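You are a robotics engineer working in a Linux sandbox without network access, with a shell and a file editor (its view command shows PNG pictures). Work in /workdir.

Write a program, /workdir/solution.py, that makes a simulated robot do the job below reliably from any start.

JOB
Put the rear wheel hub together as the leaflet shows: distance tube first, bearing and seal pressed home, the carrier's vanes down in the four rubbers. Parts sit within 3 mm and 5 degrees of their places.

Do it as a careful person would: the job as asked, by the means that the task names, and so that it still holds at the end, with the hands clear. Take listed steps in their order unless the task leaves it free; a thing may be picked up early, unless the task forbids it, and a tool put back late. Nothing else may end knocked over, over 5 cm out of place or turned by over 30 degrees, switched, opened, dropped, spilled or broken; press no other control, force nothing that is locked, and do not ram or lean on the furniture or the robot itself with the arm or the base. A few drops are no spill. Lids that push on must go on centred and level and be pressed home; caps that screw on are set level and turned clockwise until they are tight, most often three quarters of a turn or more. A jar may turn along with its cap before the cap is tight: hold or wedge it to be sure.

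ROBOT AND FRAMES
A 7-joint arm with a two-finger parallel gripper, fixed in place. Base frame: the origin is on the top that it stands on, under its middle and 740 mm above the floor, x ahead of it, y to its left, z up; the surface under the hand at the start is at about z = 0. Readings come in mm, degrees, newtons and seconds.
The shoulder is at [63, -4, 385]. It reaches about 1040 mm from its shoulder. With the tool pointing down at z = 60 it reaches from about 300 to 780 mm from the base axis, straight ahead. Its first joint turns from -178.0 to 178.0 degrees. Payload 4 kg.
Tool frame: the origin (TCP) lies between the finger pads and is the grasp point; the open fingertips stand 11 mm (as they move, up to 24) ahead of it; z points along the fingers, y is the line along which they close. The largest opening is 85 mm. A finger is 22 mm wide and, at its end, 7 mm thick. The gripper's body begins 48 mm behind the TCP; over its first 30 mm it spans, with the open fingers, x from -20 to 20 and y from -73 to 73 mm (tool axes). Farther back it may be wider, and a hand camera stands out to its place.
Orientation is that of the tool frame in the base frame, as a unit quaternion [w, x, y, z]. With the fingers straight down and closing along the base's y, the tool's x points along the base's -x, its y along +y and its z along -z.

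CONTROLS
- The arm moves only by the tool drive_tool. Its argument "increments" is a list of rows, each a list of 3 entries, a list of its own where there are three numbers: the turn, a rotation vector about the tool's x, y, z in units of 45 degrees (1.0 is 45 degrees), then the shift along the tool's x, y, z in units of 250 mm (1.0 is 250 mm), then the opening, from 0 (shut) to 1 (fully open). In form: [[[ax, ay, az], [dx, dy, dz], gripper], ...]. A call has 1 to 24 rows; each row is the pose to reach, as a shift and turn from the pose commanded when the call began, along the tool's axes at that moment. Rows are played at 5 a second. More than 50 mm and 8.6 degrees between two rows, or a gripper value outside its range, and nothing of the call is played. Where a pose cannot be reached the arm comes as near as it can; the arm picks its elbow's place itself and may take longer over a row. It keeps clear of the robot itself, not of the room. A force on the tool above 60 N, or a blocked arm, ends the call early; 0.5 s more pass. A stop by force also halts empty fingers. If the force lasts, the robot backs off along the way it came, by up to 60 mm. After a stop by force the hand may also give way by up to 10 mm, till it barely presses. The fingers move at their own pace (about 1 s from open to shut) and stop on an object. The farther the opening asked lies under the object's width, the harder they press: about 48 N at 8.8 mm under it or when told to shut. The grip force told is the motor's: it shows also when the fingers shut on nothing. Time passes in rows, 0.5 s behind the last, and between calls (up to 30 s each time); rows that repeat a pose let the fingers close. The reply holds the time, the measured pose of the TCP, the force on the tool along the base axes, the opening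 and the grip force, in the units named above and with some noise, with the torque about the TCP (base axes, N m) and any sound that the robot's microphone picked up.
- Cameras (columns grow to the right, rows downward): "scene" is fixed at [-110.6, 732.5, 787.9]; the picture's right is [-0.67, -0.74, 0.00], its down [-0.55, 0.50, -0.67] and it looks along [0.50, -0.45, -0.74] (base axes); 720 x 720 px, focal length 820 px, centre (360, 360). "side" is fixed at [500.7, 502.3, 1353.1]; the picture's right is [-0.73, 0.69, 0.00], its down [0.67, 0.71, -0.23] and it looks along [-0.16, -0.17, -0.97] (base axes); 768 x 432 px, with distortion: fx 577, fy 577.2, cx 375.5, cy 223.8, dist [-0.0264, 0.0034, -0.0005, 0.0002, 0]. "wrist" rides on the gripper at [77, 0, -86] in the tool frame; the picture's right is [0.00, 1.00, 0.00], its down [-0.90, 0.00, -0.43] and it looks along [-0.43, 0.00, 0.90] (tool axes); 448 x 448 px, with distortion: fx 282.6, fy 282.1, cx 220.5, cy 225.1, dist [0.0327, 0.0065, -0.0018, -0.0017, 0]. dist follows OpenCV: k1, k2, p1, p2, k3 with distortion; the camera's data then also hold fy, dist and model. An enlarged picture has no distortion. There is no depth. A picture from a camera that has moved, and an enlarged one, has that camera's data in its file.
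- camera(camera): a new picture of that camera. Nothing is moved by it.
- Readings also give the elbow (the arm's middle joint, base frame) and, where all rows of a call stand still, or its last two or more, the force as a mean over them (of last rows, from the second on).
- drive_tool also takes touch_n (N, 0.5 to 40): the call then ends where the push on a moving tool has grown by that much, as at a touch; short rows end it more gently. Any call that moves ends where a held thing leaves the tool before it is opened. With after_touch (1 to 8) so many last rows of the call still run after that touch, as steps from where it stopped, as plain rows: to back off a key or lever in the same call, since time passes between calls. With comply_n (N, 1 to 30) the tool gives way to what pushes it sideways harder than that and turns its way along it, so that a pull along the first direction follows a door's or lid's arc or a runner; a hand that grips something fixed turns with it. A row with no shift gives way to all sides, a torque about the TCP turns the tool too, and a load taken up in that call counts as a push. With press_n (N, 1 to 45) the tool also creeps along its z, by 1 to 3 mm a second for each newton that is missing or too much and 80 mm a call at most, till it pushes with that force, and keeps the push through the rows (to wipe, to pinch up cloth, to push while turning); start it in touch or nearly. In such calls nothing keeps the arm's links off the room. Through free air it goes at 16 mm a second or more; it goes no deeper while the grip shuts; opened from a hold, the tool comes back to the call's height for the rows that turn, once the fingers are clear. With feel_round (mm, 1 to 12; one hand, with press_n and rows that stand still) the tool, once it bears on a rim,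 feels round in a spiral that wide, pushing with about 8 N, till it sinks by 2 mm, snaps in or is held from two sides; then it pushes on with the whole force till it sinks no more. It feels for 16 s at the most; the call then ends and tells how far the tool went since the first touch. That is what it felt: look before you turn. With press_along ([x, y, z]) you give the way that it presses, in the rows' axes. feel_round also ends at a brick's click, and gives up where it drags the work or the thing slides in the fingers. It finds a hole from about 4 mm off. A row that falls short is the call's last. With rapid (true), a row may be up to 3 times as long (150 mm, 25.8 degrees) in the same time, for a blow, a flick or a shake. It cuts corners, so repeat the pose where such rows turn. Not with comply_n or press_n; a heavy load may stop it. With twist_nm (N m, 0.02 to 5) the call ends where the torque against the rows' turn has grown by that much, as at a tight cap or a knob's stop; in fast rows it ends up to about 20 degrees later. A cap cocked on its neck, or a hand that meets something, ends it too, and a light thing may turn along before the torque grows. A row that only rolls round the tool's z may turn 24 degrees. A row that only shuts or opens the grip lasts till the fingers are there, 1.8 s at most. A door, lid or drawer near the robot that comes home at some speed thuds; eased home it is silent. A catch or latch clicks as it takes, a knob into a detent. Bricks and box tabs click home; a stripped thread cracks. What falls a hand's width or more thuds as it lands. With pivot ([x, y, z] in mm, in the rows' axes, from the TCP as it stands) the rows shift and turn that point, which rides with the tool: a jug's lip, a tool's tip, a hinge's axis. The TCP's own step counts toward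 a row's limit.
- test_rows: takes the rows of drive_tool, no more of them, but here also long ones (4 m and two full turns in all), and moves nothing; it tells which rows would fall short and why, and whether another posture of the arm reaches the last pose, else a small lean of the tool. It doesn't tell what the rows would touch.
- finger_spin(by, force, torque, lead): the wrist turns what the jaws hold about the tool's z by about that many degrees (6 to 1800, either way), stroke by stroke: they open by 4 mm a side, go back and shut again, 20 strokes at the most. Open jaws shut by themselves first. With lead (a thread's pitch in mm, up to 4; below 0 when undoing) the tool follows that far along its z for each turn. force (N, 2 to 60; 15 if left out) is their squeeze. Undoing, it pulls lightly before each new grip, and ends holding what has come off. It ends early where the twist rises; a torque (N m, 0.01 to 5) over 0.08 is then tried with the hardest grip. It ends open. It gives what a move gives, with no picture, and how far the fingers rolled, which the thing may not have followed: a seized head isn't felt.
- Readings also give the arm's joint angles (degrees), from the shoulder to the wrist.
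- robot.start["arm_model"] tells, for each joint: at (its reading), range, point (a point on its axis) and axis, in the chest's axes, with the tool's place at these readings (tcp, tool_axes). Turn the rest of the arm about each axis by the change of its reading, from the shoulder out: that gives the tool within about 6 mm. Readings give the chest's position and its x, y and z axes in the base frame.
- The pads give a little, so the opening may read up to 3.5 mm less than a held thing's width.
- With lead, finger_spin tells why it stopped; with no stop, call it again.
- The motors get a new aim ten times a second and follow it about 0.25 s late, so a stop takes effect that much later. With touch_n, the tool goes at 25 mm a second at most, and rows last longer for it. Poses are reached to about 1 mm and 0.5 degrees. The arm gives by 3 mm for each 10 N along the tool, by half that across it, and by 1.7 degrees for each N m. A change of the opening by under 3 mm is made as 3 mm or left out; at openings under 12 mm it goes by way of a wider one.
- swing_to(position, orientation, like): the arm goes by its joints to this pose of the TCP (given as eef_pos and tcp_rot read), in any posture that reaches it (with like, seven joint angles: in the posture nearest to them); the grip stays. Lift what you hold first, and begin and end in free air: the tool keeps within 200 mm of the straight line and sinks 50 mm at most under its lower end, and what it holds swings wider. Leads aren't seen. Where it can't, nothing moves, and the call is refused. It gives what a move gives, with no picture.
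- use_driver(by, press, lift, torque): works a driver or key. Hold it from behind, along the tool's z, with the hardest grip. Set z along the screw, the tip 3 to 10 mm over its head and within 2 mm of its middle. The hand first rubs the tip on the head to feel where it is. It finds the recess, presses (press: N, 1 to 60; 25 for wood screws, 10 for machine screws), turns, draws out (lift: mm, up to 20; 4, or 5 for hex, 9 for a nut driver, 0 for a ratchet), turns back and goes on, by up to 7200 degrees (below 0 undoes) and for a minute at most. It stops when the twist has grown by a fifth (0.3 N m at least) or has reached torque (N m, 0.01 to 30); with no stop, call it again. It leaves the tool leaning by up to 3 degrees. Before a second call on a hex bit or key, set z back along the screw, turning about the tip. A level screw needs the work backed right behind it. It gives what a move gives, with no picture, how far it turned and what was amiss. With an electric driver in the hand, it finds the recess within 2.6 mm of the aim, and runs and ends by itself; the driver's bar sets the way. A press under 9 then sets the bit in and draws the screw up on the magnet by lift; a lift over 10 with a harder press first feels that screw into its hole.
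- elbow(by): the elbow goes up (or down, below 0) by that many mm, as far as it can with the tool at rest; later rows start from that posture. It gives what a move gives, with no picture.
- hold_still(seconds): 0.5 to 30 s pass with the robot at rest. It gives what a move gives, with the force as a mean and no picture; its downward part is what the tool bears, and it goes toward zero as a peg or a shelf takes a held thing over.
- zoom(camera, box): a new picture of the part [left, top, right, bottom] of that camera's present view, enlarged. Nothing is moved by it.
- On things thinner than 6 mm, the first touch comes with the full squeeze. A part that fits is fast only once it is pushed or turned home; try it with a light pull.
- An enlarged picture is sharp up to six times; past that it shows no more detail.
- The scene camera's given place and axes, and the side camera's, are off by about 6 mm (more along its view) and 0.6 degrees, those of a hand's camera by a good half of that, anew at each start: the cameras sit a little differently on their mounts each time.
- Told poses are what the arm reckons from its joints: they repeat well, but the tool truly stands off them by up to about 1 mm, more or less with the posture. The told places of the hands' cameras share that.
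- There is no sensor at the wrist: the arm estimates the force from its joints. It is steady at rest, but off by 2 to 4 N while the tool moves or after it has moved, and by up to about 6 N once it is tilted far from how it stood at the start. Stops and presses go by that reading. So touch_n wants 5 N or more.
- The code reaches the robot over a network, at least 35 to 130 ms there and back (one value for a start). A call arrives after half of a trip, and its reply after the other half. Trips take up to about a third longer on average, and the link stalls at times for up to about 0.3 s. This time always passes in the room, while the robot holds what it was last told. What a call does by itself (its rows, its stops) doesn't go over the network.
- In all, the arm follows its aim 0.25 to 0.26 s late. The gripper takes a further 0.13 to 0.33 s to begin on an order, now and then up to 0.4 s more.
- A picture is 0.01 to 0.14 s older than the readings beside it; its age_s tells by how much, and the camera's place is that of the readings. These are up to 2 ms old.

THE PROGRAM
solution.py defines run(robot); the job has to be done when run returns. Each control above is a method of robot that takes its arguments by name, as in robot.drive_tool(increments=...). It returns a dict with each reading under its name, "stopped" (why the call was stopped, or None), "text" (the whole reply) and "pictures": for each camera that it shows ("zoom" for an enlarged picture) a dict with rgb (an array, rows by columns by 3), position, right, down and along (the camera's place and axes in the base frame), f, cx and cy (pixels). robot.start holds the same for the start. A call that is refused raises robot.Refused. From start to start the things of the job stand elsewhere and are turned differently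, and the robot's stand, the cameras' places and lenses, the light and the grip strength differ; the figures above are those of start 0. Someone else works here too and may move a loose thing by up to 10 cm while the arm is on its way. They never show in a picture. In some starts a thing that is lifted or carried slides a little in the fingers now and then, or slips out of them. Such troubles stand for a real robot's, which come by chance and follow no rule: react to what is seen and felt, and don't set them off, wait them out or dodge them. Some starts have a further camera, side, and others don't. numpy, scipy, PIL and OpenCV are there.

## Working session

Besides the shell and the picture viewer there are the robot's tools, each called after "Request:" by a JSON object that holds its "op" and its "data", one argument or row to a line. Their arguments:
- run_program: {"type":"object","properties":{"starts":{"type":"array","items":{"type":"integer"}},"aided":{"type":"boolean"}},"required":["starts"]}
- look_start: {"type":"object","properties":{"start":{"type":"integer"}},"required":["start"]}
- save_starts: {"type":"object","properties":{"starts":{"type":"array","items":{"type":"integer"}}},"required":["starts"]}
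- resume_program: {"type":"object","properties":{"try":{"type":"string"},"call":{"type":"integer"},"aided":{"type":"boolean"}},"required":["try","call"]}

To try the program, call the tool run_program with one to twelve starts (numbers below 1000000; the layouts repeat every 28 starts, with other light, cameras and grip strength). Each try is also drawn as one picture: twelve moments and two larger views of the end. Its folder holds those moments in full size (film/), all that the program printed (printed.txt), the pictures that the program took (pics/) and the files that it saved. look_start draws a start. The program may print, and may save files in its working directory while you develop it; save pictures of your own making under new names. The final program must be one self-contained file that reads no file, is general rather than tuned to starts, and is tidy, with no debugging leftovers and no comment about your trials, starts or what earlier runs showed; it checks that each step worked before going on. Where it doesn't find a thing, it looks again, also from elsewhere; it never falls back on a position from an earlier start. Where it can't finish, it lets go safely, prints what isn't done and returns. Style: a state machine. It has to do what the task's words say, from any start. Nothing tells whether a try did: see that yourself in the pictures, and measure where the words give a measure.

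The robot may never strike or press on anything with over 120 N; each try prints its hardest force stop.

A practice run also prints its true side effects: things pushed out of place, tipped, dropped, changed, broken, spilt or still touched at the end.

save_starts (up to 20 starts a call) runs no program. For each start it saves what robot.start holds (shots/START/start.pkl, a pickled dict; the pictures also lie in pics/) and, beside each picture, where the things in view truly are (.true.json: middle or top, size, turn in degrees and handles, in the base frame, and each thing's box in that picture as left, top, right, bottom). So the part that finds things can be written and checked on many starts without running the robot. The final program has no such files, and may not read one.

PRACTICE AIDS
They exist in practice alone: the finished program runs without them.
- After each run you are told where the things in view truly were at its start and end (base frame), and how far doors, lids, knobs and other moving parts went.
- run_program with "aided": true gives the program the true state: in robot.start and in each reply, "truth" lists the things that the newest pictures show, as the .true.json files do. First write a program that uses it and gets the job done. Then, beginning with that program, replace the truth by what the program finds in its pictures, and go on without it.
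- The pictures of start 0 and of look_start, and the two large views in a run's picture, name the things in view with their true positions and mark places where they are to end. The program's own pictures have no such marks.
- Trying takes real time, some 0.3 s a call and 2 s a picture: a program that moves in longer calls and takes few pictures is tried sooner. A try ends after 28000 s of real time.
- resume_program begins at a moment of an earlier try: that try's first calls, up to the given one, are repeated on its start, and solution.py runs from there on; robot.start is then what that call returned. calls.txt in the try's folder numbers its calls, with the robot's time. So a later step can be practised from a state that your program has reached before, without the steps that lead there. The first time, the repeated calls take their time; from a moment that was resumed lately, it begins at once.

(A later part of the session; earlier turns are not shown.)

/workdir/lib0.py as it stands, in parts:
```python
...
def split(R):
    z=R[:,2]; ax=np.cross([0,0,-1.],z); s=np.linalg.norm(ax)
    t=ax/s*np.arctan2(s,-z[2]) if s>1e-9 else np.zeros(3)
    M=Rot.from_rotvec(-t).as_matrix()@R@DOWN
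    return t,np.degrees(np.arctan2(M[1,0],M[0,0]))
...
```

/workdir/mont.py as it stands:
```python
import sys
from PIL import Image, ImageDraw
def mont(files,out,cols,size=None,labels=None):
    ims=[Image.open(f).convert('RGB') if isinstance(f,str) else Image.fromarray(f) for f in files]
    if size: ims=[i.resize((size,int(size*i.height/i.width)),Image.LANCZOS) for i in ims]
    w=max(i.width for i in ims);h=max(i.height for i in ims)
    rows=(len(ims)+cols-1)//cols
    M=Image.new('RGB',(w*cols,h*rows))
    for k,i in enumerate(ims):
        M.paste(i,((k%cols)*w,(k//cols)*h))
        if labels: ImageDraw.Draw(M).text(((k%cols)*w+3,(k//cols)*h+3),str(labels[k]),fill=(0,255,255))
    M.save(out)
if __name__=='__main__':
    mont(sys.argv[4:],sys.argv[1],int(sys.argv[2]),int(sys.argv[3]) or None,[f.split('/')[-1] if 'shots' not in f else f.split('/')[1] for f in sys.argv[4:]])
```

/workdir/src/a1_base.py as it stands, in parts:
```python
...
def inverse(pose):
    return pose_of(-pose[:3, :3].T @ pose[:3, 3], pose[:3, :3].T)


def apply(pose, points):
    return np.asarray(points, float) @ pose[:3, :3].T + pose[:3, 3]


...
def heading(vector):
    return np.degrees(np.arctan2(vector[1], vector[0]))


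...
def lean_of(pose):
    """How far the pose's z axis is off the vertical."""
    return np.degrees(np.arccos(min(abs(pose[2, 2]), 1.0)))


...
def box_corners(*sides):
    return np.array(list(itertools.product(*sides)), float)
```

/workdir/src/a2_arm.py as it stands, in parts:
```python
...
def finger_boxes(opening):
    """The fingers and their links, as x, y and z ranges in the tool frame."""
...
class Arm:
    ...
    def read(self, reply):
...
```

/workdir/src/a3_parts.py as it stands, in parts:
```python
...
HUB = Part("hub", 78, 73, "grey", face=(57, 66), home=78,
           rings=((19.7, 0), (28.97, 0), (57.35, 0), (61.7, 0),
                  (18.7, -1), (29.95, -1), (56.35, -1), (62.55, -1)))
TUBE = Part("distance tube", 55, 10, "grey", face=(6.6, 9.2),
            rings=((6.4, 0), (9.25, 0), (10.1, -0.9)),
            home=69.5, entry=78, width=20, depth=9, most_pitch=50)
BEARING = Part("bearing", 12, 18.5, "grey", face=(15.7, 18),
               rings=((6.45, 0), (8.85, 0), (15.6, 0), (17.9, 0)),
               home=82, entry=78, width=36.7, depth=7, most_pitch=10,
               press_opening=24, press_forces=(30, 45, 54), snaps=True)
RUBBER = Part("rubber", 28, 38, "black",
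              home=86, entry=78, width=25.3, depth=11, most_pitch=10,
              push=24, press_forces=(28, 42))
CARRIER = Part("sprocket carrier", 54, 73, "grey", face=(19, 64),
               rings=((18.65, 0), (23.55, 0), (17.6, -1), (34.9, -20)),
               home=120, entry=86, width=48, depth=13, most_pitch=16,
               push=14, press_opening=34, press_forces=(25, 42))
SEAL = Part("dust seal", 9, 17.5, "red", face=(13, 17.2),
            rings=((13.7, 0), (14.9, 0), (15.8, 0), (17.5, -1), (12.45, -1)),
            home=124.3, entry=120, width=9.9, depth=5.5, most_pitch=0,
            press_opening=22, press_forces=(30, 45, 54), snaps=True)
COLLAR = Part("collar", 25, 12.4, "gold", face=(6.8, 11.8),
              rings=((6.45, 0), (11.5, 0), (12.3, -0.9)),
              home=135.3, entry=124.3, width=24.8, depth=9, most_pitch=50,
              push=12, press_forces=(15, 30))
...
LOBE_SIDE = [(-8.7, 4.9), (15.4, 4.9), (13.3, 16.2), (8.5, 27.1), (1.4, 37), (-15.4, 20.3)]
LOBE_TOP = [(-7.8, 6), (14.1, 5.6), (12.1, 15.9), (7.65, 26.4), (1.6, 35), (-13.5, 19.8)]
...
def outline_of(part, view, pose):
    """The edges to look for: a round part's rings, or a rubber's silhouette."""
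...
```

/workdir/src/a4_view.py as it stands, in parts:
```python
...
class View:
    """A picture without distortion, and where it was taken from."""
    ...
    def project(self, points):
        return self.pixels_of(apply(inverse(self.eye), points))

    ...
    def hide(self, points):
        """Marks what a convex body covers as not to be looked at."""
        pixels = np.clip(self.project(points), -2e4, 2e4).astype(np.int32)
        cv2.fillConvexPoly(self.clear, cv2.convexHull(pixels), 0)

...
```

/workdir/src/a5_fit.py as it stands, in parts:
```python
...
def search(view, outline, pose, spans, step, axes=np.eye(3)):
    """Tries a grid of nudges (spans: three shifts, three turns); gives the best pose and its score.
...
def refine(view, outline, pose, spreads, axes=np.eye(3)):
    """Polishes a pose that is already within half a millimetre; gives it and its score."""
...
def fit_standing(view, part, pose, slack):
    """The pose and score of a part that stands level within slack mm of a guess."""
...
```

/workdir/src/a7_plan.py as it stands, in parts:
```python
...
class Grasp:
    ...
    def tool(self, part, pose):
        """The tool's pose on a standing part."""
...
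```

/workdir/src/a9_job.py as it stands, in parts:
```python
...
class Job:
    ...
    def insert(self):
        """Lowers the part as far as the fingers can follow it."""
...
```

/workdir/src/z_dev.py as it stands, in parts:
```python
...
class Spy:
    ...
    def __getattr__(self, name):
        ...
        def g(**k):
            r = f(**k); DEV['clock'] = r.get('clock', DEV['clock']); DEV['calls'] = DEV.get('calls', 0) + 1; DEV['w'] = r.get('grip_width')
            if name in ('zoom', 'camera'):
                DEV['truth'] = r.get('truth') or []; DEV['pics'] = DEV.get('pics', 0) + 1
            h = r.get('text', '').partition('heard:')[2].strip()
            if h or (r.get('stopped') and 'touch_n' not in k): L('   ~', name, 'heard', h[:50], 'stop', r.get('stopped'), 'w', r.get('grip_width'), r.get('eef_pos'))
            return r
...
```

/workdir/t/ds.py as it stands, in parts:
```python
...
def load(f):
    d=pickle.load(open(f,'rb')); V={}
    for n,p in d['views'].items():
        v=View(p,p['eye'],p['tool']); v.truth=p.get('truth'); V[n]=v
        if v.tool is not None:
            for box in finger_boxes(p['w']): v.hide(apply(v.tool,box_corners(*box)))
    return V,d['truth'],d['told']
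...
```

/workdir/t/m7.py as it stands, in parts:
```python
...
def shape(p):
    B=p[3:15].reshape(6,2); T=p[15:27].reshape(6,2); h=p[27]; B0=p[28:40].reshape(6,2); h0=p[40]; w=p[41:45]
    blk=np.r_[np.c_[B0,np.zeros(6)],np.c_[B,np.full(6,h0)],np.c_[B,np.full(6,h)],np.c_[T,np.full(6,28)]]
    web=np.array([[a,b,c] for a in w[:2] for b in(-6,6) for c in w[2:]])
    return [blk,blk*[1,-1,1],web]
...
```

Request:
{"op": "run_program", "data": {
  "starts": [8],
  "aided": true
}}

```text
start 8: the program ran to its end; ended at 334 s after 299 calls; force stops 0; side effects: none; picture: runs/015_start8/film.png
truly, at the start (base frame, mm): rear wheel hub middle [509.0, 175.0, 39.0], turned 45.0 degrees; long distance tube middle [486.0, 21.0, 28.0], turned -31.0 degrees; sprocket carrier middle [626.0, 379.0, 27.0], turned -69.0 degrees; gold axle collar middle [585.0, -4.0, 13.0], turned 84.0 degrees; black damper rubber middle [363.0, 135.0, 14.0], turned -124.0 degrees; black damper rubber middle [325.0, -112.0, 14.0], turned -7.0 degrees; black damper rubber middle [401.0, -3.0, 14.0], turned -142.0 degrees; black damper rubber middle [313.0, 60.0, 14.0], turned -33.0 degrees; wheel bearing middle [608.0, 56.0, 6.0], turned 32.0 degrees; brown dust seal middle [677.0, 146.0, 5.0], turned 172.0 degrees; leaflet middle [306.0, 390.0, 133.0], turned 21.0 degrees
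truly, at the end (base frame, mm): rear wheel hub middle [490.0, 169.0, 39.0], turned 30.0 degrees; long distance tube middle [486.0, 21.0, 28.0], turned -31.0 degrees; sprocket carrier middle [626.0, 379.0, 27.0], turned -69.0 degrees; gold axle collar middle [585.0, -4.0, 13.0], turned 84.0 degrees; black damper rubber middle [363.0, 135.0, 14.0], turned -124.0 degrees; black damper rubber middle [325.0, -112.0, 14.0], turned -7.0 degrees; black damper rubber middle [401.0, -4.0, 14.0], turned -142.0 degrees; black damper rubber middle [313.0, 60.0, 14.0], turned -33.0 degrees; wheel bearing middle [490.0, 169.0, 76.0], turned 34.0 degrees; brown dust seal middle [677.0, 146.0, 5.0], turned 172.0 degrees; white guide shoe middle [153.0, -195.0, 9.0], turned 135.0 degrees
The distance tube is in its place.
The bearing is in its place.
  at 152 s call 124 in insert
Setback with the rubber: it does not go into its seat.
  at 176 s call 148 in insert
Setback with the rubber: it does not go into its seat.
  at 196 s call 168 in insert
Setback with the rubber: it does not go into its seat.
  at 213 s call 185 in insert
Setback with the rubber: it does not go into its seat.
  at 234 s call 206 in insert
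Setback with the rubber: it does not go into its seat.
  at 258 s call 231 in insert
Setback with the rubber: it does not go into its seat.
  at 276 s call 249 in insert
Setback with the rubber: it does not go into its seat.
  at 296 s call 270 in insert
Setback with the rubber: it does not go into its seat.
  at 318 s call 292 in insert
Setback with the rubber: it does not go into its seat.
Not done: rubber, rubber, rubber, rubber, sprocket carrier, dust seal, collar.
clock 334 calls 299 pics 59 real 275
```

```bash
cd /workdir && cut -c1-210 runs/015_start8/log.txt | head -150
```

```text
   0.0 FIND_HUB distance tube call 2
   5.3    travel [555.7 189.2 300.2] y20.8 l5.1 q [24 31  5 84 -3 60  2]
   5.3 CALIBRATE distance tube call 5
   7.9    travel [510.1 173.9 199.7] y20.9 l0.1 q [24 37  5 96 -4 48  4]
   9.5    travel [511.1 173.9 124.9] y20.9 l0.1 q [24 44  4 99 -5 37  5]
  12.9    travel [510.9 173.5 124.9] y111.0 l0.3 q [  8  47 -20  98  23  39  71]
  14.6    travel [480.1 113.9 190.2] y110.9 l0.1 q [ -1  36 -24 105  20  43  77]
  20.1    travel [448.4 198.5 189.9] y-69.0 l0.2 q [ 45  35  27 107 -22  44 -76]
  21.8    travel [511.1 173.9 124.8] y-68.9 l0.0 q [ 35  46  23  99 -26  40 -68]
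  25.8    travel [510.9 174.1 150.2] y21.1 l21.9 q [ 21  36   0 121   6   1  -6]
  25.8    fit_standing hub [508.7 174.4  78. ] y0.0 l0.0 moved [-0.2 -0.   0. ] s0.70 err [-0.3 -0.6  0. ] yaw 45.0 tilt 0 f001
  25.8    fit_standing hub [509.1 174.3  78. ] y0.0 l0.0 moved [ 0.1 -0.2  0. ] s0.66 err [ 0.1 -0.7  0. ] yaw 45.0 tilt 0 f002
  25.8    fit_standing hub [509.  174.4  78. ] y0.0 l0.0 moved [ 0.1 -0.1  0. ] s0.73 err [ 0.  -0.6  0. ] yaw 45.0 tilt 0 f003
  25.8    fit_standing hub [508.9 174.6  78. ] y0.0 l0.0 moved [-0.   0.1  0. ] s0.69 err [-0.1 -0.4  0. ] yaw 45.0 tilt 0 f004
  25.8    fit_standing hub [508.9 174.4  78. ] y0.0 l0.0 moved [-0.  -0.1  0. ] s0.63 err [-0.1 -0.6  0. ] yaw 45.0 tilt 0 f005
  25.8    fit_standing hub [509.  174.7  78. ] y0.0 l0.0 moved [0.1 0.2 0. ] s0.56 err [ 0.  -0.3  0. ] yaw 45.0 tilt 0 f006
  25.8    fit_standing hub [508.9 174.5  78. ] y0.0 l0.0 moved [-0.  0.  0.] s0.69 err [-0.1 -0.5  0. ] yaw 45.0 tilt 0 f007
  25.8 INSPECT_HUB distance tube call 20
  30.1    travel [462.8 156.5 300.2] y21.1 l15.3 q [ 17  14  -6 114   3  37  -3]
  30.1    fit_standing hub [509.  174.6  78. ] y0.0 l0.0 moved [0.  0.1 0. ] s0.58 err [-0.  -0.4  0. ] yaw 45.0 tilt 0 f008
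  30.1    turn -45.2 s0.80
  30.1    fit_standing distance tube [507.3 175.3  69.5] y-45.2 l0.0 moved [-1.7  0.8  0. ] s0.55 err [ 21.3 154.3  14. ] yaw -31.0 tilt 0 f009
  30.1 PRESS_HOME distance tube call 23
  35.8    lower left 1.7 push 2.7 z 93.8 
  38.3    press (10,) z 93.8 push 10.6  
  39.4 INSPECT_HUB distance tube call 28
  43.4    travel [462.5 156.8 299.7] y21.4 l15.1 q [ 16  15  -6 114   2  37  -2]
  43.4    fit_standing hub [508.8 174.7  78. ] y-45.2 l0.0 moved [-0.2  0.1  0. ] s0.58 err [-0.2 -0.3  0. ] yaw 45.0 tilt 0 f010
  43.4    turn -45.2 s0.80
  43.4    fit_standing distance tube [507.7 176.1  69.5] y-45.2 l0.0 moved [-1.   1.4  0. ] s0.56 err [ 21.7 155.1  14. ] yaw -31.0 tilt 0 f011
  43.4 TICK_OFF distance tube call 31
  43.4 FIND_PART bearing call 31
  45.1    travel [553.8 192.1 299.1] y21.3 l4.5 q [18 32 -5 84  3 60 -2]
  45.1    note wrist [('bear', 0.88, 608, 55), ('coll', 0.75, 585, -4), ('rubb', 0.75, 363, 134), ('rubb', 0.71, 313, 59), ('tube', 0.71, 485, 21), ('carr', 0.51, 626, 378), ('seal', 0.42, 674, 147), ('carr', 0
  45.1    note scene [('carr', 0.5, 624, 378), ('carr', 0.27, 444, 358)]
  45.1    note scene [('rubb', 0.85, 315, 63), ('rubb', 0.84, 403, 2), ('rubb', 0.81, 365, 138), ('rubb', 0.7, 328, -106)]
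  45.1    note scene [('coll', 0.84, 586, 0), ('tube', 0.79, 486, 25), ('seal', 0.72, 675, 150), ('bear', 0.7, 609, 61), ('carr', 0.51, 624, 378)]
  45.1    note scene [('coll', 0.86, 586, 0), ('rubb', 0.85, 403, 2), ('tube', 0.8, 486, 25), ('bear', 0.71, 609, 61), ('rubb', 0.7, 328, -106), ('seal', 0.69, 675, 149)]
  53.4    travel [708.8  64.8 299.1] y5.7 l0.2 q [ 6 54  0 41  0 85  0]
  53.4    note wrist [('coll', 0.92, 585, -4), ('bear', 0.84, 608, 55), ('tube', 0.76, 486, 20), ('seal', 0.5, 678, 145)]
  53.4    fit_standing bearing [608.2  55.4  12. ] y0.0 l0.0 moved [-0.4  0.1  0. ] s0.82 err [ 0.2 -0.6  0. ] yaw 32.0 tilt 0 f012
  53.4 PLAN_GRASP bearing call 41
  55.8    travel [558.7  49.9 300. ] y5.7 l15.1 q [  5  22  -1 102   1  41  -1]
  55.8    grasp Grasp(yaw=np.float64(0.0), pitch=0, aside=0, opening=49.7, shut=0, width=36.7) gaps 34 25
  55.8 APPROACH bearing call 43
  59.2    travel [607.   55.1  93.3] y-0.1 l0.2 q [ 6 54  1 84 -1 42 -5]
  59.2    fit_standing bearing [608.2  55.7  12. ] y0.0 l0.0 moved [0.  0.2 0. ] s0.71 err [ 0.2 -0.3  0. ] yaw 32.0 tilt 0 f013
  64.6    lower left -0.0 push 1.7 z 42.0 
  64.6    fit_standing bearing [607.8  55.7  12. ] y0.0 l0.0 moved [-0.3  0.1  0. ] s0.68 err [-0.2 -0.3  0. ] yaw 32.0 tilt 0 f014
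  68.1    lower left -0.2 push 2.6 z 26.8 
  68.1 TAKE bearing call 53
  69.8    grip (0,) w 36.7 f 45 
  71.0 CARRY bearing call 55
  73.5    fit_held bearing [608.5  56.3 190.5] y0.0 l0.6 moved [0.3 0.2 0.4] s0.65 err [0.6 0.3 0.5] yaw 32.0 tilt 0 f015
  73.5 ALIGN bearing call 57
  77.1    travel [507.5 174.2 123. ] y14.5 l0.8 q [19 45 -3 98  3 38 -9]
  81.8    fit_held bearing [509.  174.4  98.2] y13.1 l0.6 moved [0.2 0.1 0.3] s0.64 err [0.  0.4 0.2] yaw 47.0 tilt 0 f016
  81.8    fit_standing hub [509.  174.5  78. ] y-45.2 l0.0 moved [ 0.2 -0.2  0. ] s0.61 err [-0.  -0.5  0. ] yaw 45.0 tilt 0 f017
  81.8    turn -45.0 s0.66
  86.9 INSERT bearing call 70
  88.2    lower left 0.5 push -1.0 z 101.6 
  88.2 LET_GO bearing call 71
  89.8    grip (44.7,) w 44.9 f 0 
  90.9 PRESS_HOME bearing call 73
  99.1    lower left 3.0 push 2.2 z 107.2 stopped in row 10: the force on the tool changed by as much 
 101.7    ~ drive_tool heard snap stop None w 24.4 [509.0, 174.4, 105.7]
 101.7    press (30,) z 105.7 push 29.4 snap 
 103.0 INSPECT_HUB bearing call 82
 106.9    travel [462.5 156.3 299.2] y21.3 l14.7 q [ 16  15  -6 113   3  37  -2]
 106.9    fit_standing hub [508.7 174.4  78. ] y-45.0 l0.0 moved [-0.3 -0.1  0. ] s0.60 err [-0.3 -0.6  0. ] yaw 45.0 tilt 0 f018
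 106.9    turn -45.2 s0.79
 106.9    fit_standing bearing [508.7 174.5  82. ] y-45.2 l0.0 moved [-0.   0.1  0. ] s0.95 err [-0.3 -0.5  0. ] yaw 49.0 tilt 0 f019
 106.9 TICK_OFF bearing call 85
 106.9 FIND_PART rubber call 85
 108.9    travel [497.5   2.4 298.8] y0.2 l0.3 q [ 2 24  2 97 -1 59  1]
 108.9    note wrist [('tube', 0.95, 486, 20), ('rubb', 0.81, 400, -2), ('rubb', 0.81, 312, 59), ('rubb', 0.78, 362, 134), ('rubb', 0.7, 324, -112)]
 108.9    fit_standing rubber [400.9  -3.5  28. ] y-141.8 l0.0 moved [ 0.  -0.9  0. ] s0.80 err [-0.1 -0.5  0. ] yaw -142.0 tilt 0 f020
 108.9 PLAN_GRASP rubber call 88
 111.4    travel [352.2  -3.4 299. ] y-0.6 l14.9 q [  1  -3   2 134   0  34   0]
 111.4    grasp Grasp(yaw=np.float64(-51.75837865920184), pitch=0, aside=2.0, opening=37, shut=0, width=25.3) gaps 48 73
 111.4 APPROACH rubber call 90
 116.0    travel [398.9  -5.   94.1] y-52.0 l0.4 q [  1  40   2 127  -6  14 -45]
 116.0    fit_standing rubber [400.7  -2.2  28. ] y-141.8 l0.0 moved [-0.3  1.3  0. ] s0.92 err [-0.3  0.8  0. ] yaw -142.0 tilt 0 f021
 123.5    lower left -0.4 push 1.9 z 58.7 
 123.5    fit_standing rubber [400.8  -2.2  28. ] y-141.9 l0.0 moved [ 0.1 -0.   0. ] s0.90 err [-0.2  0.8  0. ] yaw -142.0 tilt 0 f022
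 130.2    lower left -0.4 push 1.4 z 39.7 
 130.2 TAKE rubber call 106
 131.9    grip (0,) w 25.3 f 48 
 133.0 CARRY rubber call 108
 135.5    fit_held rubber [400.2  -1.7 189.3] y-141.0 l4.0 moved [-0.5  0.5 -2.8] s0.85 err [-0.5  2.  -2.7] yaw -141.0 tilt 0 f023
 135.5 ALIGN rubber call 110
 140.4    travel [538.8 143.3 139.4] y43.8 l3.8 q [  3  45 -19  98  18  38  14]
 145.1    fit_held rubber [537.3 146.  114.4] y-45.3 l0.3 moved [-0.  -0.   0.1] s0.73 err [-1.6 -1.  -2.6] yaw -46.0 tilt 4 f024
 145.1    fit_standing hub [508.9 174.2  78. ] y-45.2 l0.0 moved [ 0.2 -0.2  0. ] s0.55 err [-0.1 -0.8  0. ] yaw 45.0 tilt 0 f025
 145.1    turn -45.2 s0.58
 150.3 INSERT rubber call 123
 152.5    lower left 10.5 push 20.9 z 113.3 
 152.5 !! SETBACK it does not go into its seat
 152.5 RECOVER rubber call 124
 153.6    grip (0.0,) w 25.3 f 48 
 153.6 CARRY rubber call 125
 156.3    fit_held rubber [537.4 146.  190.3] y-44.8 l0.1 moved [-0.1  0.  -0.1] s0.79 err [-1.6 -1.  -2.7] yaw -45.0 tilt 4 f026
 156.3 ALIGN rubber call 128
 158.8    travel [539.  143.2 140.5] y43.5 l3.6 q [  3  45 -19  97  17  38  14]
 163.5    fit_held rubber [536.9 145.  114.4] y-45.1 l0.2 moved [-0.1  0.  -0. ] s0.74 err [-2.  -1.  -2.6] yaw -46.0 tilt 4 f027
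 163.5    fit_standing hub [505.7 174.   78. ] y-45.2 l0.0 moved [-3.1 -0.2  0. ] s0.57 err [-0.3  0.   0. ] yaw 43.0 tilt 0 f028
 163.5    turn -47.0 s0.57
 168.7    fit_held rubber [532.6 144.7 113.7] y-47.2 l0.8 moved [0.2 0.  0.2] s0.65 err [-1.4 -1.1 -2.3] yaw -48.0 tilt 4 f029
 168.7    fit_standing hub [505.7 174.   78. ] y-47.0 l0.0 moved [-0.1  0.   0. ] s0.56 err [-0.3  0.   0. ] yaw 43.0 tilt 0 f030
 168.7    turn -47.0 s0.57
 174.0 INSERT rubber call 147
 176.1    lower left 10.5 push 19.1 z 113.4 
 176.1 !! SETBACK it does not go into its seat
 176.1 RECOVER rubber call 148
 177.3    grip (0.0,) w 25.3 f 48 
 177.3 CARRY rubber call 149
 179.9    fit_held rubber [533.6 144.4 190.6] y-46.4 l0.2 moved [-0.1 -0.  -0.1] s0.80 err [-1.4 -1.6 -3.4] yaw -47.0 tilt 4 f031
 179.9 ALIGN rubber call 152
 182.5    travel [534.3 142.5 140. ] y41.9 l3.7 q [  3  45 -19  98  17  38  12]
 187.2    fit_held rubber [533.3 144.4 114.1] y-47.2 l0.3 moved [-0.   0.1 -0. ] s0.73 err [-1.7 -0.7 -2.9] yaw -48.0 tilt 3 f032
 187.2    fit_standing hub [502.1 173.6  78. ] y-47.0 l0.0 moved [-3.6 -0.4  0. ] s0.58 err [ 0.1 -0.4  0. ] yaw 41.0 tilt 0 f033
 187.2    turn -49.1 s0.62
 188.6    fit_held rubber [528.6 143.1 114.3] y-49.4 l0.4 moved [0.3 0.  0.4] s0.68 err [-1.3 -0.9 -2.7] yaw -50.0 tilt 4 f034
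 188.6    fit_standing hub [502.  173.6  78. ] y-49.1 l0.0 moved [-0.1 -0.   0. ] s0.56 err [ 0.  -0.4  0. ] yaw 41.0 tilt 0 f035
 188.6    turn -49.1 s0.55
 193.8 INSERT rubber call 167
 196.2    lower left 10.5 push 0.5 z 113.5 stopped in row 8: the force on the tool changed by as much a
 196.2 !! SETBACK it does not go into its seat
 196.2 RECOVER rubber call 168
 197.3    grip (0.0,) w 25.3 f 48 
 197.3 CARRY rubber call 169
 199.1    fit_held rubber [529.  142.4 190.2] y-49.4 l0.9 moved [-0.2 -0.2 -0.2] s0.77 err [-1.  -1.4 -2.8] yaw -50.0 tilt 4 f036
 199.1 ALIGN rubber call 171
 201.6    travel [530.2 141.5 139.8] y39.8 l3.2 q [  4  44 -18  99  17  37  10]
 203.4    fit_held rubber [529.6 143.9 114.8] y-49.9 l0.4 moved [1.3 0.4 1. ] s0.75 err [-0.5 -0.1 -2.2] yaw -49.0 tilt 4 f037
 203.4    fit_standing hub [501.  173.3  78. ] y-49.1 l0.0 moved [-1.1 -0.3  0. ] s0.56 err [-0.   0.3  0. ] yaw 40.0 tilt 0 f038
 203.4    turn -50.5 s0.63
 205.8    fit_held rubber [525.4 141.8 113.2] y-49.4 l0.6 moved [-1.2 -0.3 -0.8] s0.75 err [-1.4 -1.3 -2.8] yaw -50.0 tilt 4 f039
 205.8    fit_standing hub [501. 173.  78.] y-50.5 l0.0 moved [ 0.  -0.3  0. ] s0.55 err [-0. -0.  0.] yaw 40.0 tilt 0 f040
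 205.8    turn -50.5 s0.58
 211.0 INSERT rubber call 184
 213.2    lower left 10.8 push 21.9 z 113.5 
 213.2 !! SETBACK it does not go into its seat
 213.2 RECOVER rubber call 185
 214.3    grip (0.0,) w 25.3 f 48 
 214.3 CARRY rubber call 186
 217.0    fit_held rubber [526.1 141.2 190.1] y-49.6 l0.6 moved [-0.3 -0.  -0.3] s0.79 err [-1.8 -0.9 -2.9] yaw -50.0 tilt 4 f041
 217.0 ALIGN rubber call 189
 219.5    travel [528.2 139.6 139.3] y38.7 l3.0 q [  4  44 -17  99  16  37  10]
 221.4    fit_held rubber [526.8 142.1 113.8] y-50.7 l0.4 moved [0.5 0.4 0.4] s0.76 err [-1.1 -1.  -2.2] yaw -51.0 tilt 3 f042
```

```bash
cd /workdir && python3 mont.py t/a.png 4 448 runs/015_start8/f0{09,15,16,19,22,23,24,25}_*.jpg
```

```text
(no output)
```

View /workdir/t/a.png

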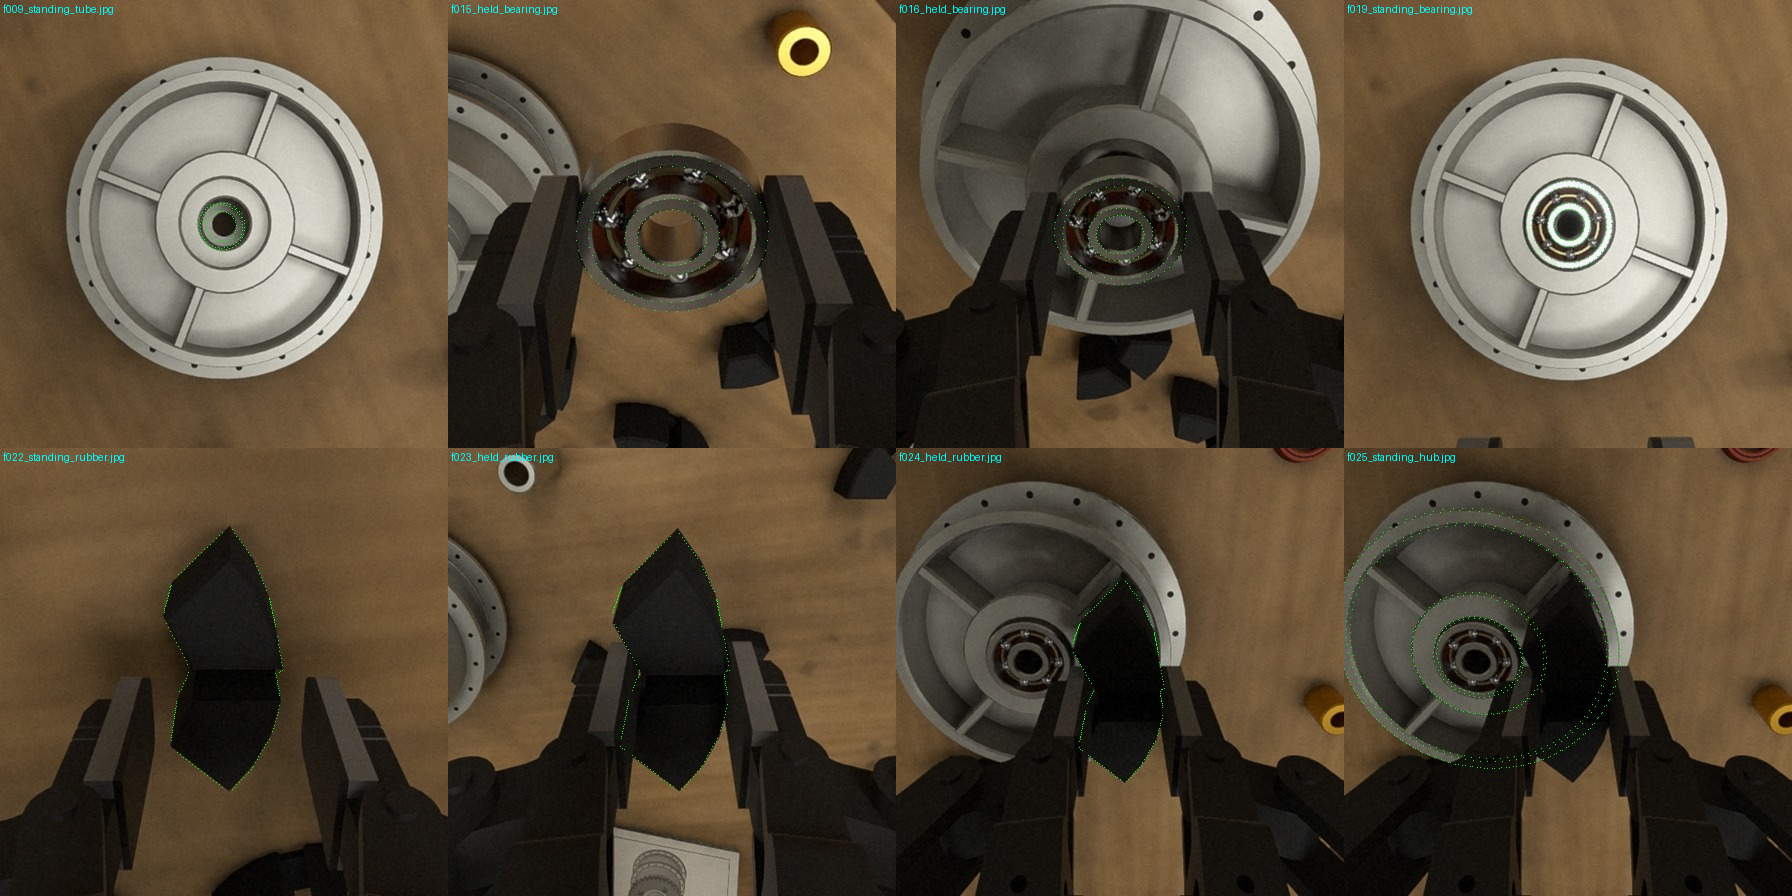

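```bash
cd /workdir && ls runs/015_start8/pics | head -8 && cat > t/rv.py <<'E'
import sys,glob,pickle,time,os; sys.path.insert(0,'/workdir')
exec(compile(''.join(open(f).read() for f in sorted(glob.glob('/workdir/src/a[1-9]*.py'))),'src','exec'))
from mont import mont
from PIL import Image
np.set_printoptions(suppress=True,linewidth=200,precision=2)
PARTS={p.name.split()[-1]:p for p in (HUB,TUBE,BEARING,RUBBER,CARRIER,SEAL,COLLAR)}
def P(p): return '%s y%.1f l%.1f' % (p[:3, 3], heading(p[:, 0]), lean_of(p))
def views(run):
    d=glob.glob('/workdir/runs/'+run+'*')[0]; D=pickle.load(open(d+'/views.pkl','rb')); pics=sorted(glob.glob(d+'/pics/*zoom*.png')); out={}
    for e in D:
        rgb=e['rgb'] if 'rgb' in e else np.array(Image.open(pics[e['pic']-3]).convert('RGB'))
        v=View(dict(rgb=rgb,f=e['f'],cx=e['c'][0]+.5,cy=e['c'][1]+.5),e['eye'],e['tool']); v.e=e
        if v.tool is not None:
            for box in finger_boxes(e['w']): v.hide(apply(v.tool,box_corners(*box)))
        out[e['n']]=v
    return out
def draw(v,o,pose,im=None,col=(0,255,0),k=1):
    if im is None: im=cv2.resize((255*(v.rgb/255)**.6).astype(np.uint8),None,fx=k,fy=k,interpolation=cv2.INTER_CUBIC)
    for u in np.int32(np.round((v.project(apply(pose,o[:,0]))+.5)*k-.5)):
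        if 0<=u[0]<im.shape[1] and 0<=u[1]<im.shape[0]: im[u[1],u[0]]=col
    return im
E
cat > t/x.py <<'E'
exec(open('/workdir/t/rv.py').read())
V=views('015'); v=V[23]; place=V[22].e['pose']
g=Grasp(-51.76,0,2,37,0,25.3); held=inverse(g.tool(RUBBER,place))@place; print(held[:3,3])
p0=v.tool@held; ax=v.tool[:3,:3]; o=outline_of(RUBBER,v,p0)
print(search(v,o,p0,[0]*6,.25)[1])
p1,s=search(v,o,p0,[2,2,0,0,0,3],.3,ax); p1,s=refine(v,o,p1,[2,2,0,0,0,2],ax); print((inverse(v.tool)@p1)[:3,3],P(p1),s)
p2,s=refine(v,o,p1,[2,2,3,.5,3,2],ax); print((inverse(v.tool)@p2)[:3,3],P(p2),s)
print((inverse(v.tool)@v.e['pose'])[:3,3])
mont([draw(v,o,p0,k=2),draw(v,o,p1,k=2)],'t/a.png',2)
E
python3 t/x.py
```

```text
000_scene.json
000_scene.png
000_side.json
000_side.png
000_wrist.json
000_wrist.png
001_scene.json
001_scene.pngTraceback (most recent call last):
  File "/workdir/t/x.py", line 2, in <module>
    V=views('015'); v=V[23]; place=V[22].e['pose']
  File "<string>", line 14, in views
  File "src", line 118, in finger_boxes
  File "src", line 113, in fingertip
TypeError: unsupported operand type(s) for -: 'NoneType' and 'int'
```

View /workdir/t/a.png

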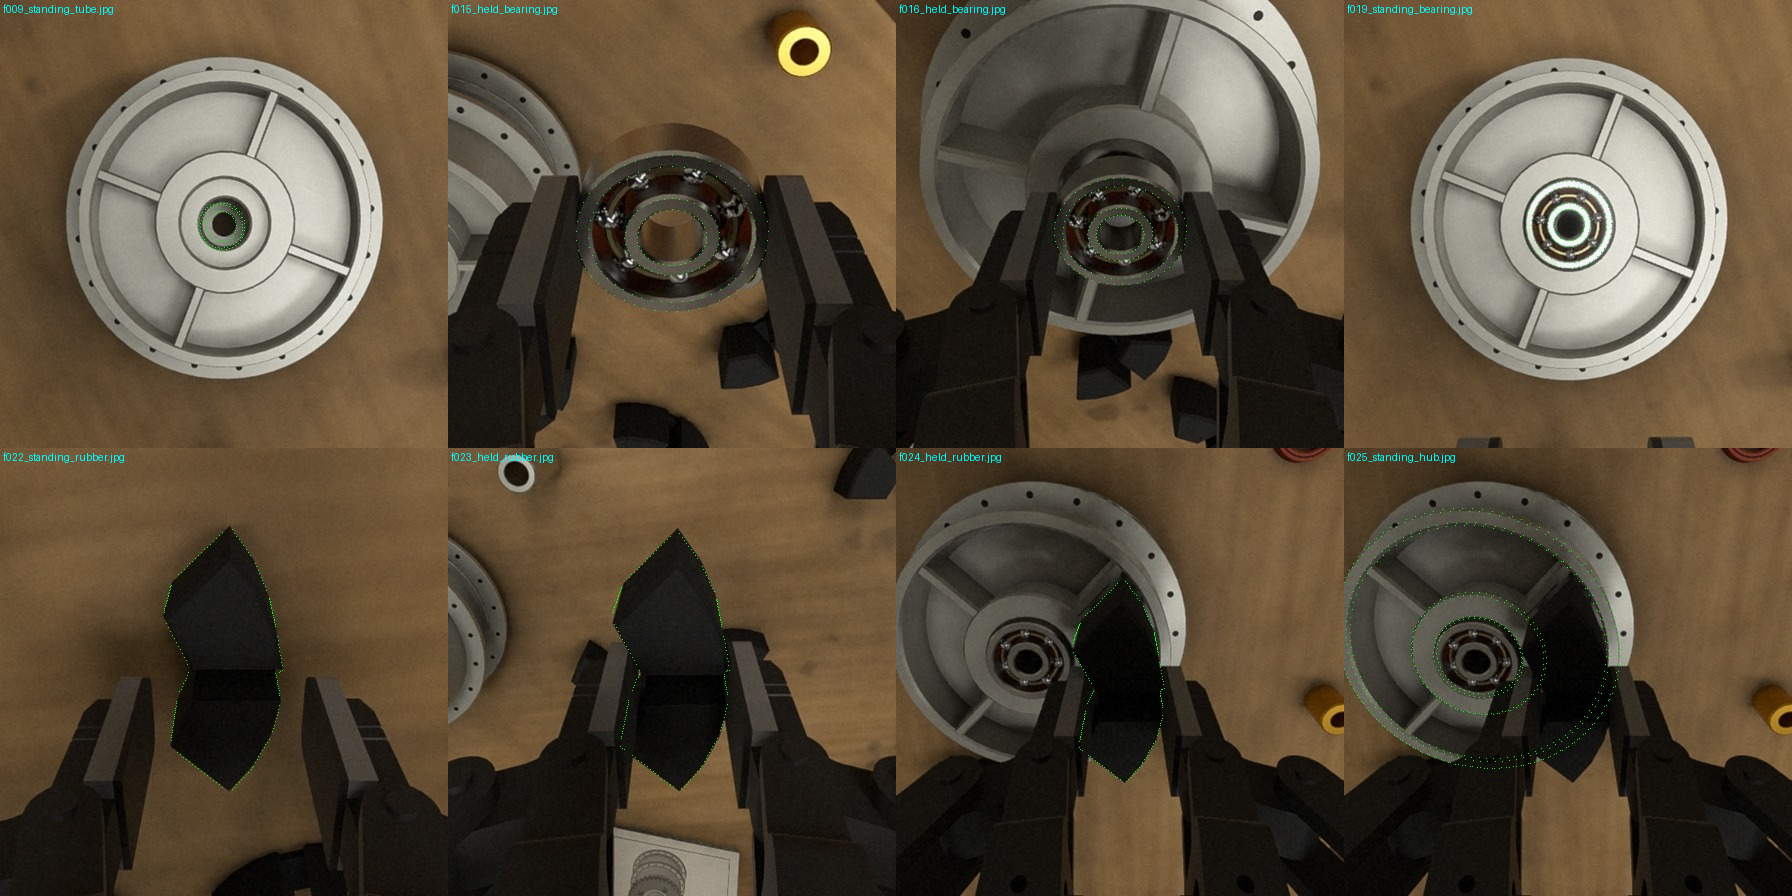

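```bash
cd /workdir && ls runs/015_start8/pics | sed -n 9,16p && sed -i "s/DEV\['w'\] = r.get('grip_width')/DEV['w'] = r.get('grip_width') or DEV.get('w', 85)/" src/z_dev.py && sed -i "s/finger_boxes(e\['w'\])/finger_boxes(e['w'] or 25.3)/" t/rv.py && python3 t/x.py
```

```text
002_wrist.json
002_wrist.png
003_zoom.json
003_zoom.png
006_zoom.json
006_zoom.png
009_zoom.json
009_zoom.png
[-0.   -2.   12.08]
0.5594578830349827
[-1.96 -2.68 12.08] [399.51  -0.54 191.94] y-144.0 l0.3 0.6794178744078436
[-1.98 -2.77 11.99] [399.57  -0.47 192.03] y-144.1 l0.4 0.6717893927445944
[-0.64 -2.49 14.74]
```

View /workdir/t/a.png

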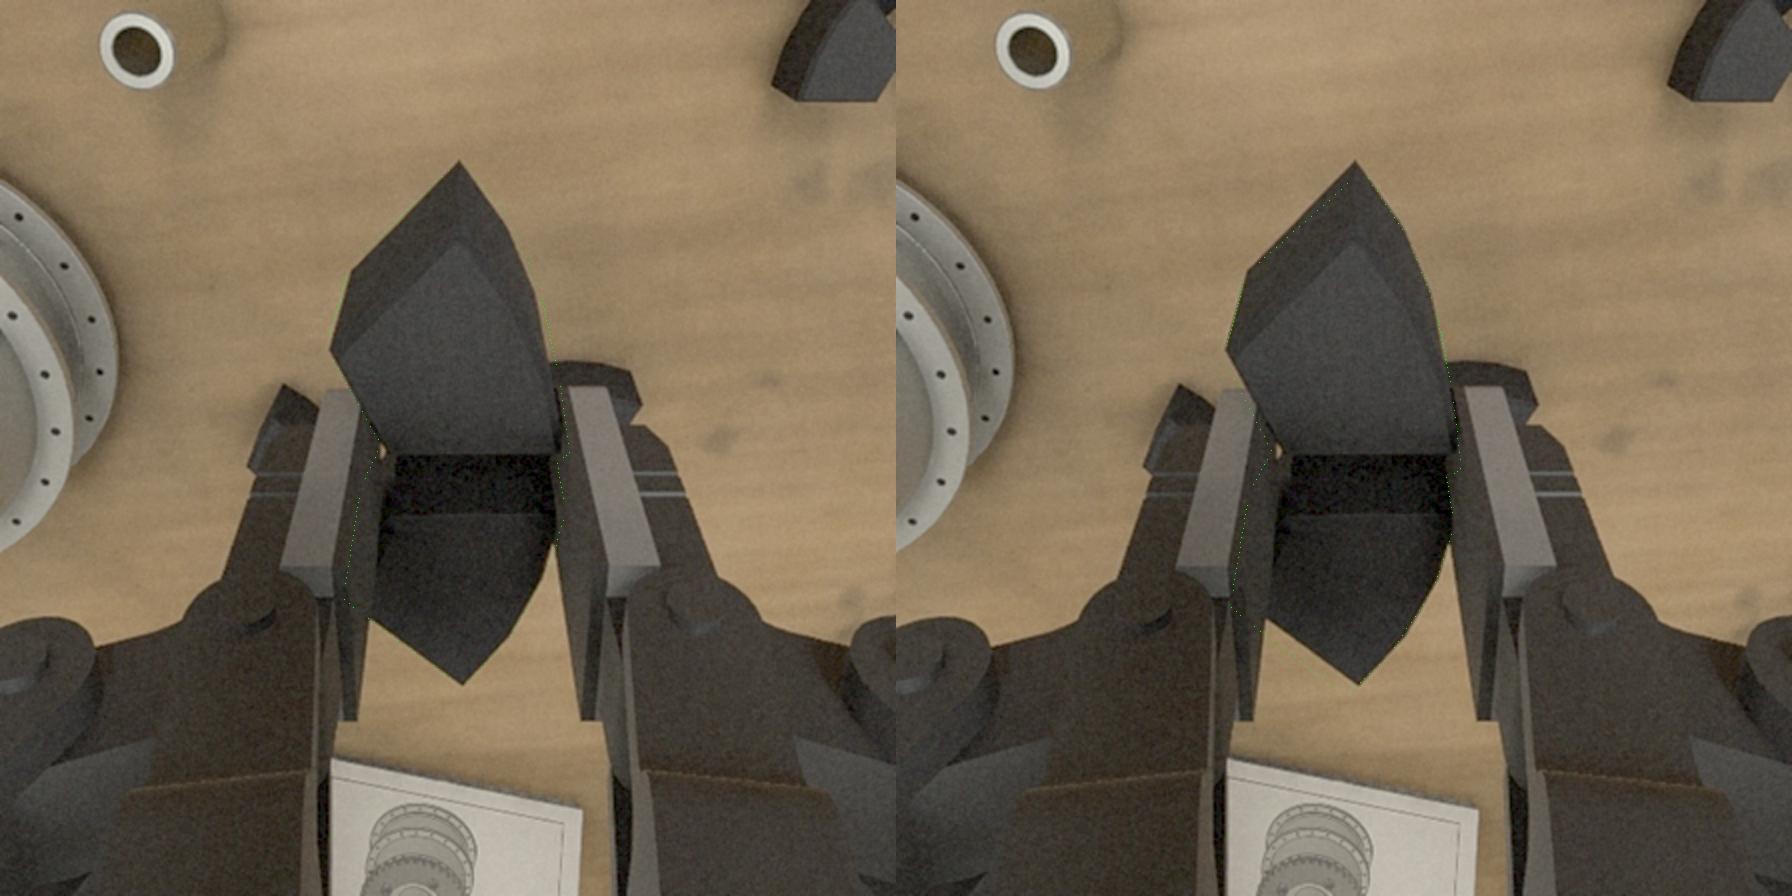

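```bash
cd /workdir && cat > t/x.py <<'E'
exec(open('/workdir/t/rv.py').read())
V=views('015'); place=V[22].e['pose']
g=Grasp(-51.76,0,2,37,0,25.3); held=inverse(g.tool(RUBBER,place))@place
S=np.array(LOBE_SIDE); T=np.array(LOBE_TOP)
def model(side,bottom,hb,top,ht):
    global RUBBER_BODIES
    L=np.array([(x,y,z) for k,z in ((side+bottom,-28),(side,-28+hb),(side,-ht),(side+top,0)) for x,y in S+k*(T-S)])
    RUBBER_BODIES=(L,L*[1,-1,1],RUBBER_BODIES[2])
for m in [(0,0,1,1,2.4),(0,1,2.4,1,2.4),(0,1,5,1,2.4),(0,.5,2,1,2.4),(0,.5,25,1,2.4),(0,1,25,1,2.4),(0.2,0,1,.8,2.4),(0.2,.8,2.4,.8,2.4),(0,1,4,1,1.5),(0,1.5,6,1,2.4)]:
    model(*m); out=[]
    for n in (20,21,22):
        p,s=fit_standing(V[n],RUBBER,place,2); out.append('%.2f %s'%(s,p[:2,3]))
    for n in (23,24):
        v=V[n]; p0=v.tool@held; ax=v.tool[:3,:3]; o=outline_of(RUBBER,v,p0)
        p1,s=search(v,o,p0,[.9,.9,0,0,0,1.5],.3,ax); p1,s=refine(v,o,p1,[2,2,0,0,0,2],ax); out.append('%.2f %s'%(s,(inverse(v.tool)@p1)[:2,3]))
    v=V[23]; p,s=search(v,outline_of(RUBBER,v,v.tool@held),v.tool@held,[2,.6,3,0,5,1.5],.3,v.tool[:3,:3]); out.append('free %.2f %s %.1f'%(s,(inverse(v.tool)@p)[:3,3],lean_of(p)))
    print(m,' | '.join(out))
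E
python3 t/x.py
```

```text
Traceback (most recent call last):
  File "/workdir/t/x.py", line 16, in <module>
    v=V[23]; p,s=search(v,outline_of(RUBBER,v,v.tool@held),v.tool@held,[2,.6,3,0,5,1.5],.3,v.tool[:3,:3]); out.append('free %.2f %s %.1f'%(s,(inverse(v.tool)@p)[:3,3],lean_of(p)))
                 ~~~~~~^^^^^^^^^^^^^^^^^^^^^^^^^^^^^^^^^^^^^^^^^^^^^^^^^^^^^^^^^^^^^^^^^^^^^^^^^^^^^^^^^^
  File "src", line 571, in search
  File "src", line 444, in sample
cv2.error: OpenCV(4.12.0) /io/opencv/modules/imgproc/src/imgwarp.cpp:1713: error: (-215:Assertion failed) dst.cols < SHRT_MAX && dst.rows < SHRT_MAX && src.cols < SHRT_MAX && src.rows < SHRT_MAX in function 'remap'
```

```bash
cd /workdir && sed -i 's/\[2,.6,3,0,5,1.5\],.3/[1.6,.8,3,0,5,1.2],.4/' t/x.py && python3 t/x.py
```

```text
(0, 0, 1, 1, 2.4) 0.78 [400.96  -3.51] | 0.91 [400.68  -2.18] | 0.90 [400.83  -2.12] | 0.74 [-1.46 -2.65] | 0.76 [ 0.33 -1.66] | free 0.91 [-0.8  -2.4  15.28] 4.2
(0, 1, 2.4, 1, 2.4) 0.93 [400.91  -3.5 ] | 0.93 [400.82  -2.36] | 0.93 [401.07  -2.49] | 0.64 [ 0.17 -2.14] | 0.71 [ 0.34 -1.68] | free 0.88 [-0.8  -2.4  15.28] 3.5
(0, 1, 5, 1, 2.4) 0.87 [401.18  -3.47] | 0.89 [400.97  -2.48] | 0.90 [401.3   -2.66] | 0.68 [ 0.24 -2.44] | 0.62 [ 0.46 -2.26] | free 0.79 [-0.4  -2.4  14.88] 3.6
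(0, 0.5, 2, 1, 2.4) 0.92 [400.8  -3.5] | 0.93 [400.79  -2.34] | 0.93 [401.02  -2.45] | 0.58 [ 0.32 -1.69] | 0.72 [ 0.35 -1.68] | free 0.89 [-0.8  -2.4  15.28] 3.5
(0, 0.5, 25, 1, 2.4) 0.88 [400.92  -3.49] | 0.86 [401.22  -2.76] | 0.91 [401.3   -2.81] | 0.81 [ 0.24 -2.24] | 0.73 [ 0.27 -2.23] | free 0.89 [-0.8  -2.4  14.08] 1.1
(0, 1, 25, 1, 2.4) 0.74 [401.1   -3.59] | 0.62 [402.12  -3.44] | 0.64 [402.19  -3.4 ] | 0.73 [ 0.47 -2.07] | 0.68 [ 1.34 -1.99] | free 0.82 [ 0.4  -2.4  12.48] 0.3
(0.2, 0, 1, 0.8, 2.4) 0.87 [400.8   -3.57] | 0.90 [400.79  -2.46] | 0.92 [400.92  -2.47] | 0.80 [-0.78 -2.46] | 0.74 [ 0.48 -1.87] | free 0.93 [-0.4  -2.4  14.48] 2.6
(0.2, 0.8, 2.4, 0.8, 2.4) 0.87 [400.97  -3.61] | 0.86 [401.05  -2.8 ] | 0.91 [401.28  -2.82] | 0.82 [ 0.24 -2.25] | 0.69 [ 0.26 -2.34] | free 0.90 [-0.   -2.4  14.08] 2.7
(0, 1, 4, 1, 1.5) 0.91 [401.37  -3.46] | 0.93 [401.11  -2.69] | 0.91 [401.36  -2.82] | 0.60 [ 0.15 -2.45] | 0.64 [ 0.62 -1.53] | free 0.83 [-0.4  -2.   15.28] 3.5
(0, 1.5, 6, 1, 2.4) 0.76 [401.91  -3.38] | 0.86 [401.    -2.49] | 0.87 [401.31  -2.68] | 0.67 [ 0.42 -2.36] | 0.60 [ 0.25 -1.8 ] | free 0.75 [-0.4  -2.4  14.88] 2.8
```

```bash
cd /workdir && cat > t/x.py <<'E'
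exec(open('/workdir/t/rv.py').read())
V=views('015'); place=V[22].e['pose']
g=Grasp(-51.76,0,2,37,0,25.3); held=inverse(g.tool(RUBBER,place))@place
S=np.array(LOBE_SIDE); T=np.array(LOBE_TOP)
def model(bottom,sx,sy=1):
    global RUBBER_BODIES
    L=np.array([(x*sx,y*sy,z) for k,z in ((bottom,-28),(0,-25.6),(0,-2.4),(1,0)) for x,y in S+k*(T-S)])
    RUBBER_BODIES=(L,L*[1,-1,1],RUBBER_BODIES[2])
for m in [(1,1),(1,.98),(1,.96),(1,.94),(.6,.97),(.6,.95),(1,.96,1.01),(1,.96,.99)]:
    model(*m); out=[]
    for n in (23,24,26):
        v=V[n]; p0=v.tool@held; ax=v.tool[:3,:3]; o=outline_of(RUBBER,v,p0)
        p1,s=search(v,o,p0,[.9,.9,0,0,0,1.5],.3,ax); p1,s=refine(v,o,p1,[2,2,0,0,0,2],ax); out.append('%.2f %s'%(s,(inverse(v.tool)@p1)[:2,3]))
    v=V[23]; p,s=search(v,outline_of(RUBBER,v,v.tool@held),v.tool@held,[1.6,.8,3,0,5,1.2],.4,v.tool[:3,:3]); out.append('free %.2f %s %.1f'%(s,(inverse(v.tool)@p)[:3,3],lean_of(p)))
    print(m,' | '.join(out))
E
python3 t/x.py
```

```text
(1, 1) 0.64 [ 0.17 -2.14] | 0.71 [ 0.34 -1.68] | 0.58 [ 0.38 -2.64] | free 0.88 [-0.8  -2.4  15.28] 3.5
(1, 0.98) 0.83 [ 0.   -2.18] | 0.76 [ 0.11 -2.11] | 0.78 [-0.07 -2.26] | free 0.89 [-0.4  -2.4  14.48] 2.7
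(1, 0.96) 0.89 [ 0.02 -2.13] | 0.79 [ 0.02 -2.11] | 0.87 [-0.04 -2.12] | free 0.90 [-0.   -2.4  12.48] 0.3
(1, 0.94) 0.89 [ 0.23 -2.06] | 0.78 [ 0.1  -2.14] | 0.88 [ 0.1  -2.15] | free 0.91 [ 0.8  -2.   12.08] 1.9
(0.6, 0.97) 0.87 [ 0.02 -2.14] | 0.79 [ 0.06 -2.13] | 0.83 [-0.05 -2.17] | free 0.89 [-0.   -2.4  13.68] 2.7
(0.6, 0.95) 0.91 [ 0.1  -2.12] | 0.81 [ 0.02 -2.12] | 0.89 [-0.02 -2.14] | free 0.91 [ 0.4  -2.4  11.68] 0.3
(1, 0.96, 1.01) 0.88 [-0.2  -2.15] | 0.78 [-0.16 -2.13] | 0.84 [-0.32 -2.18] | free 0.89 [-0.4  -2.4  12.88] 0.3
(1, 0.96, 0.99) 0.88 [-0.01 -2.14] | 0.76 [-0.13 -2.12] | 0.87 [-0.09 -2.15] | free 0.89 [ 0.8  -2.4  12.88] 2.7
```

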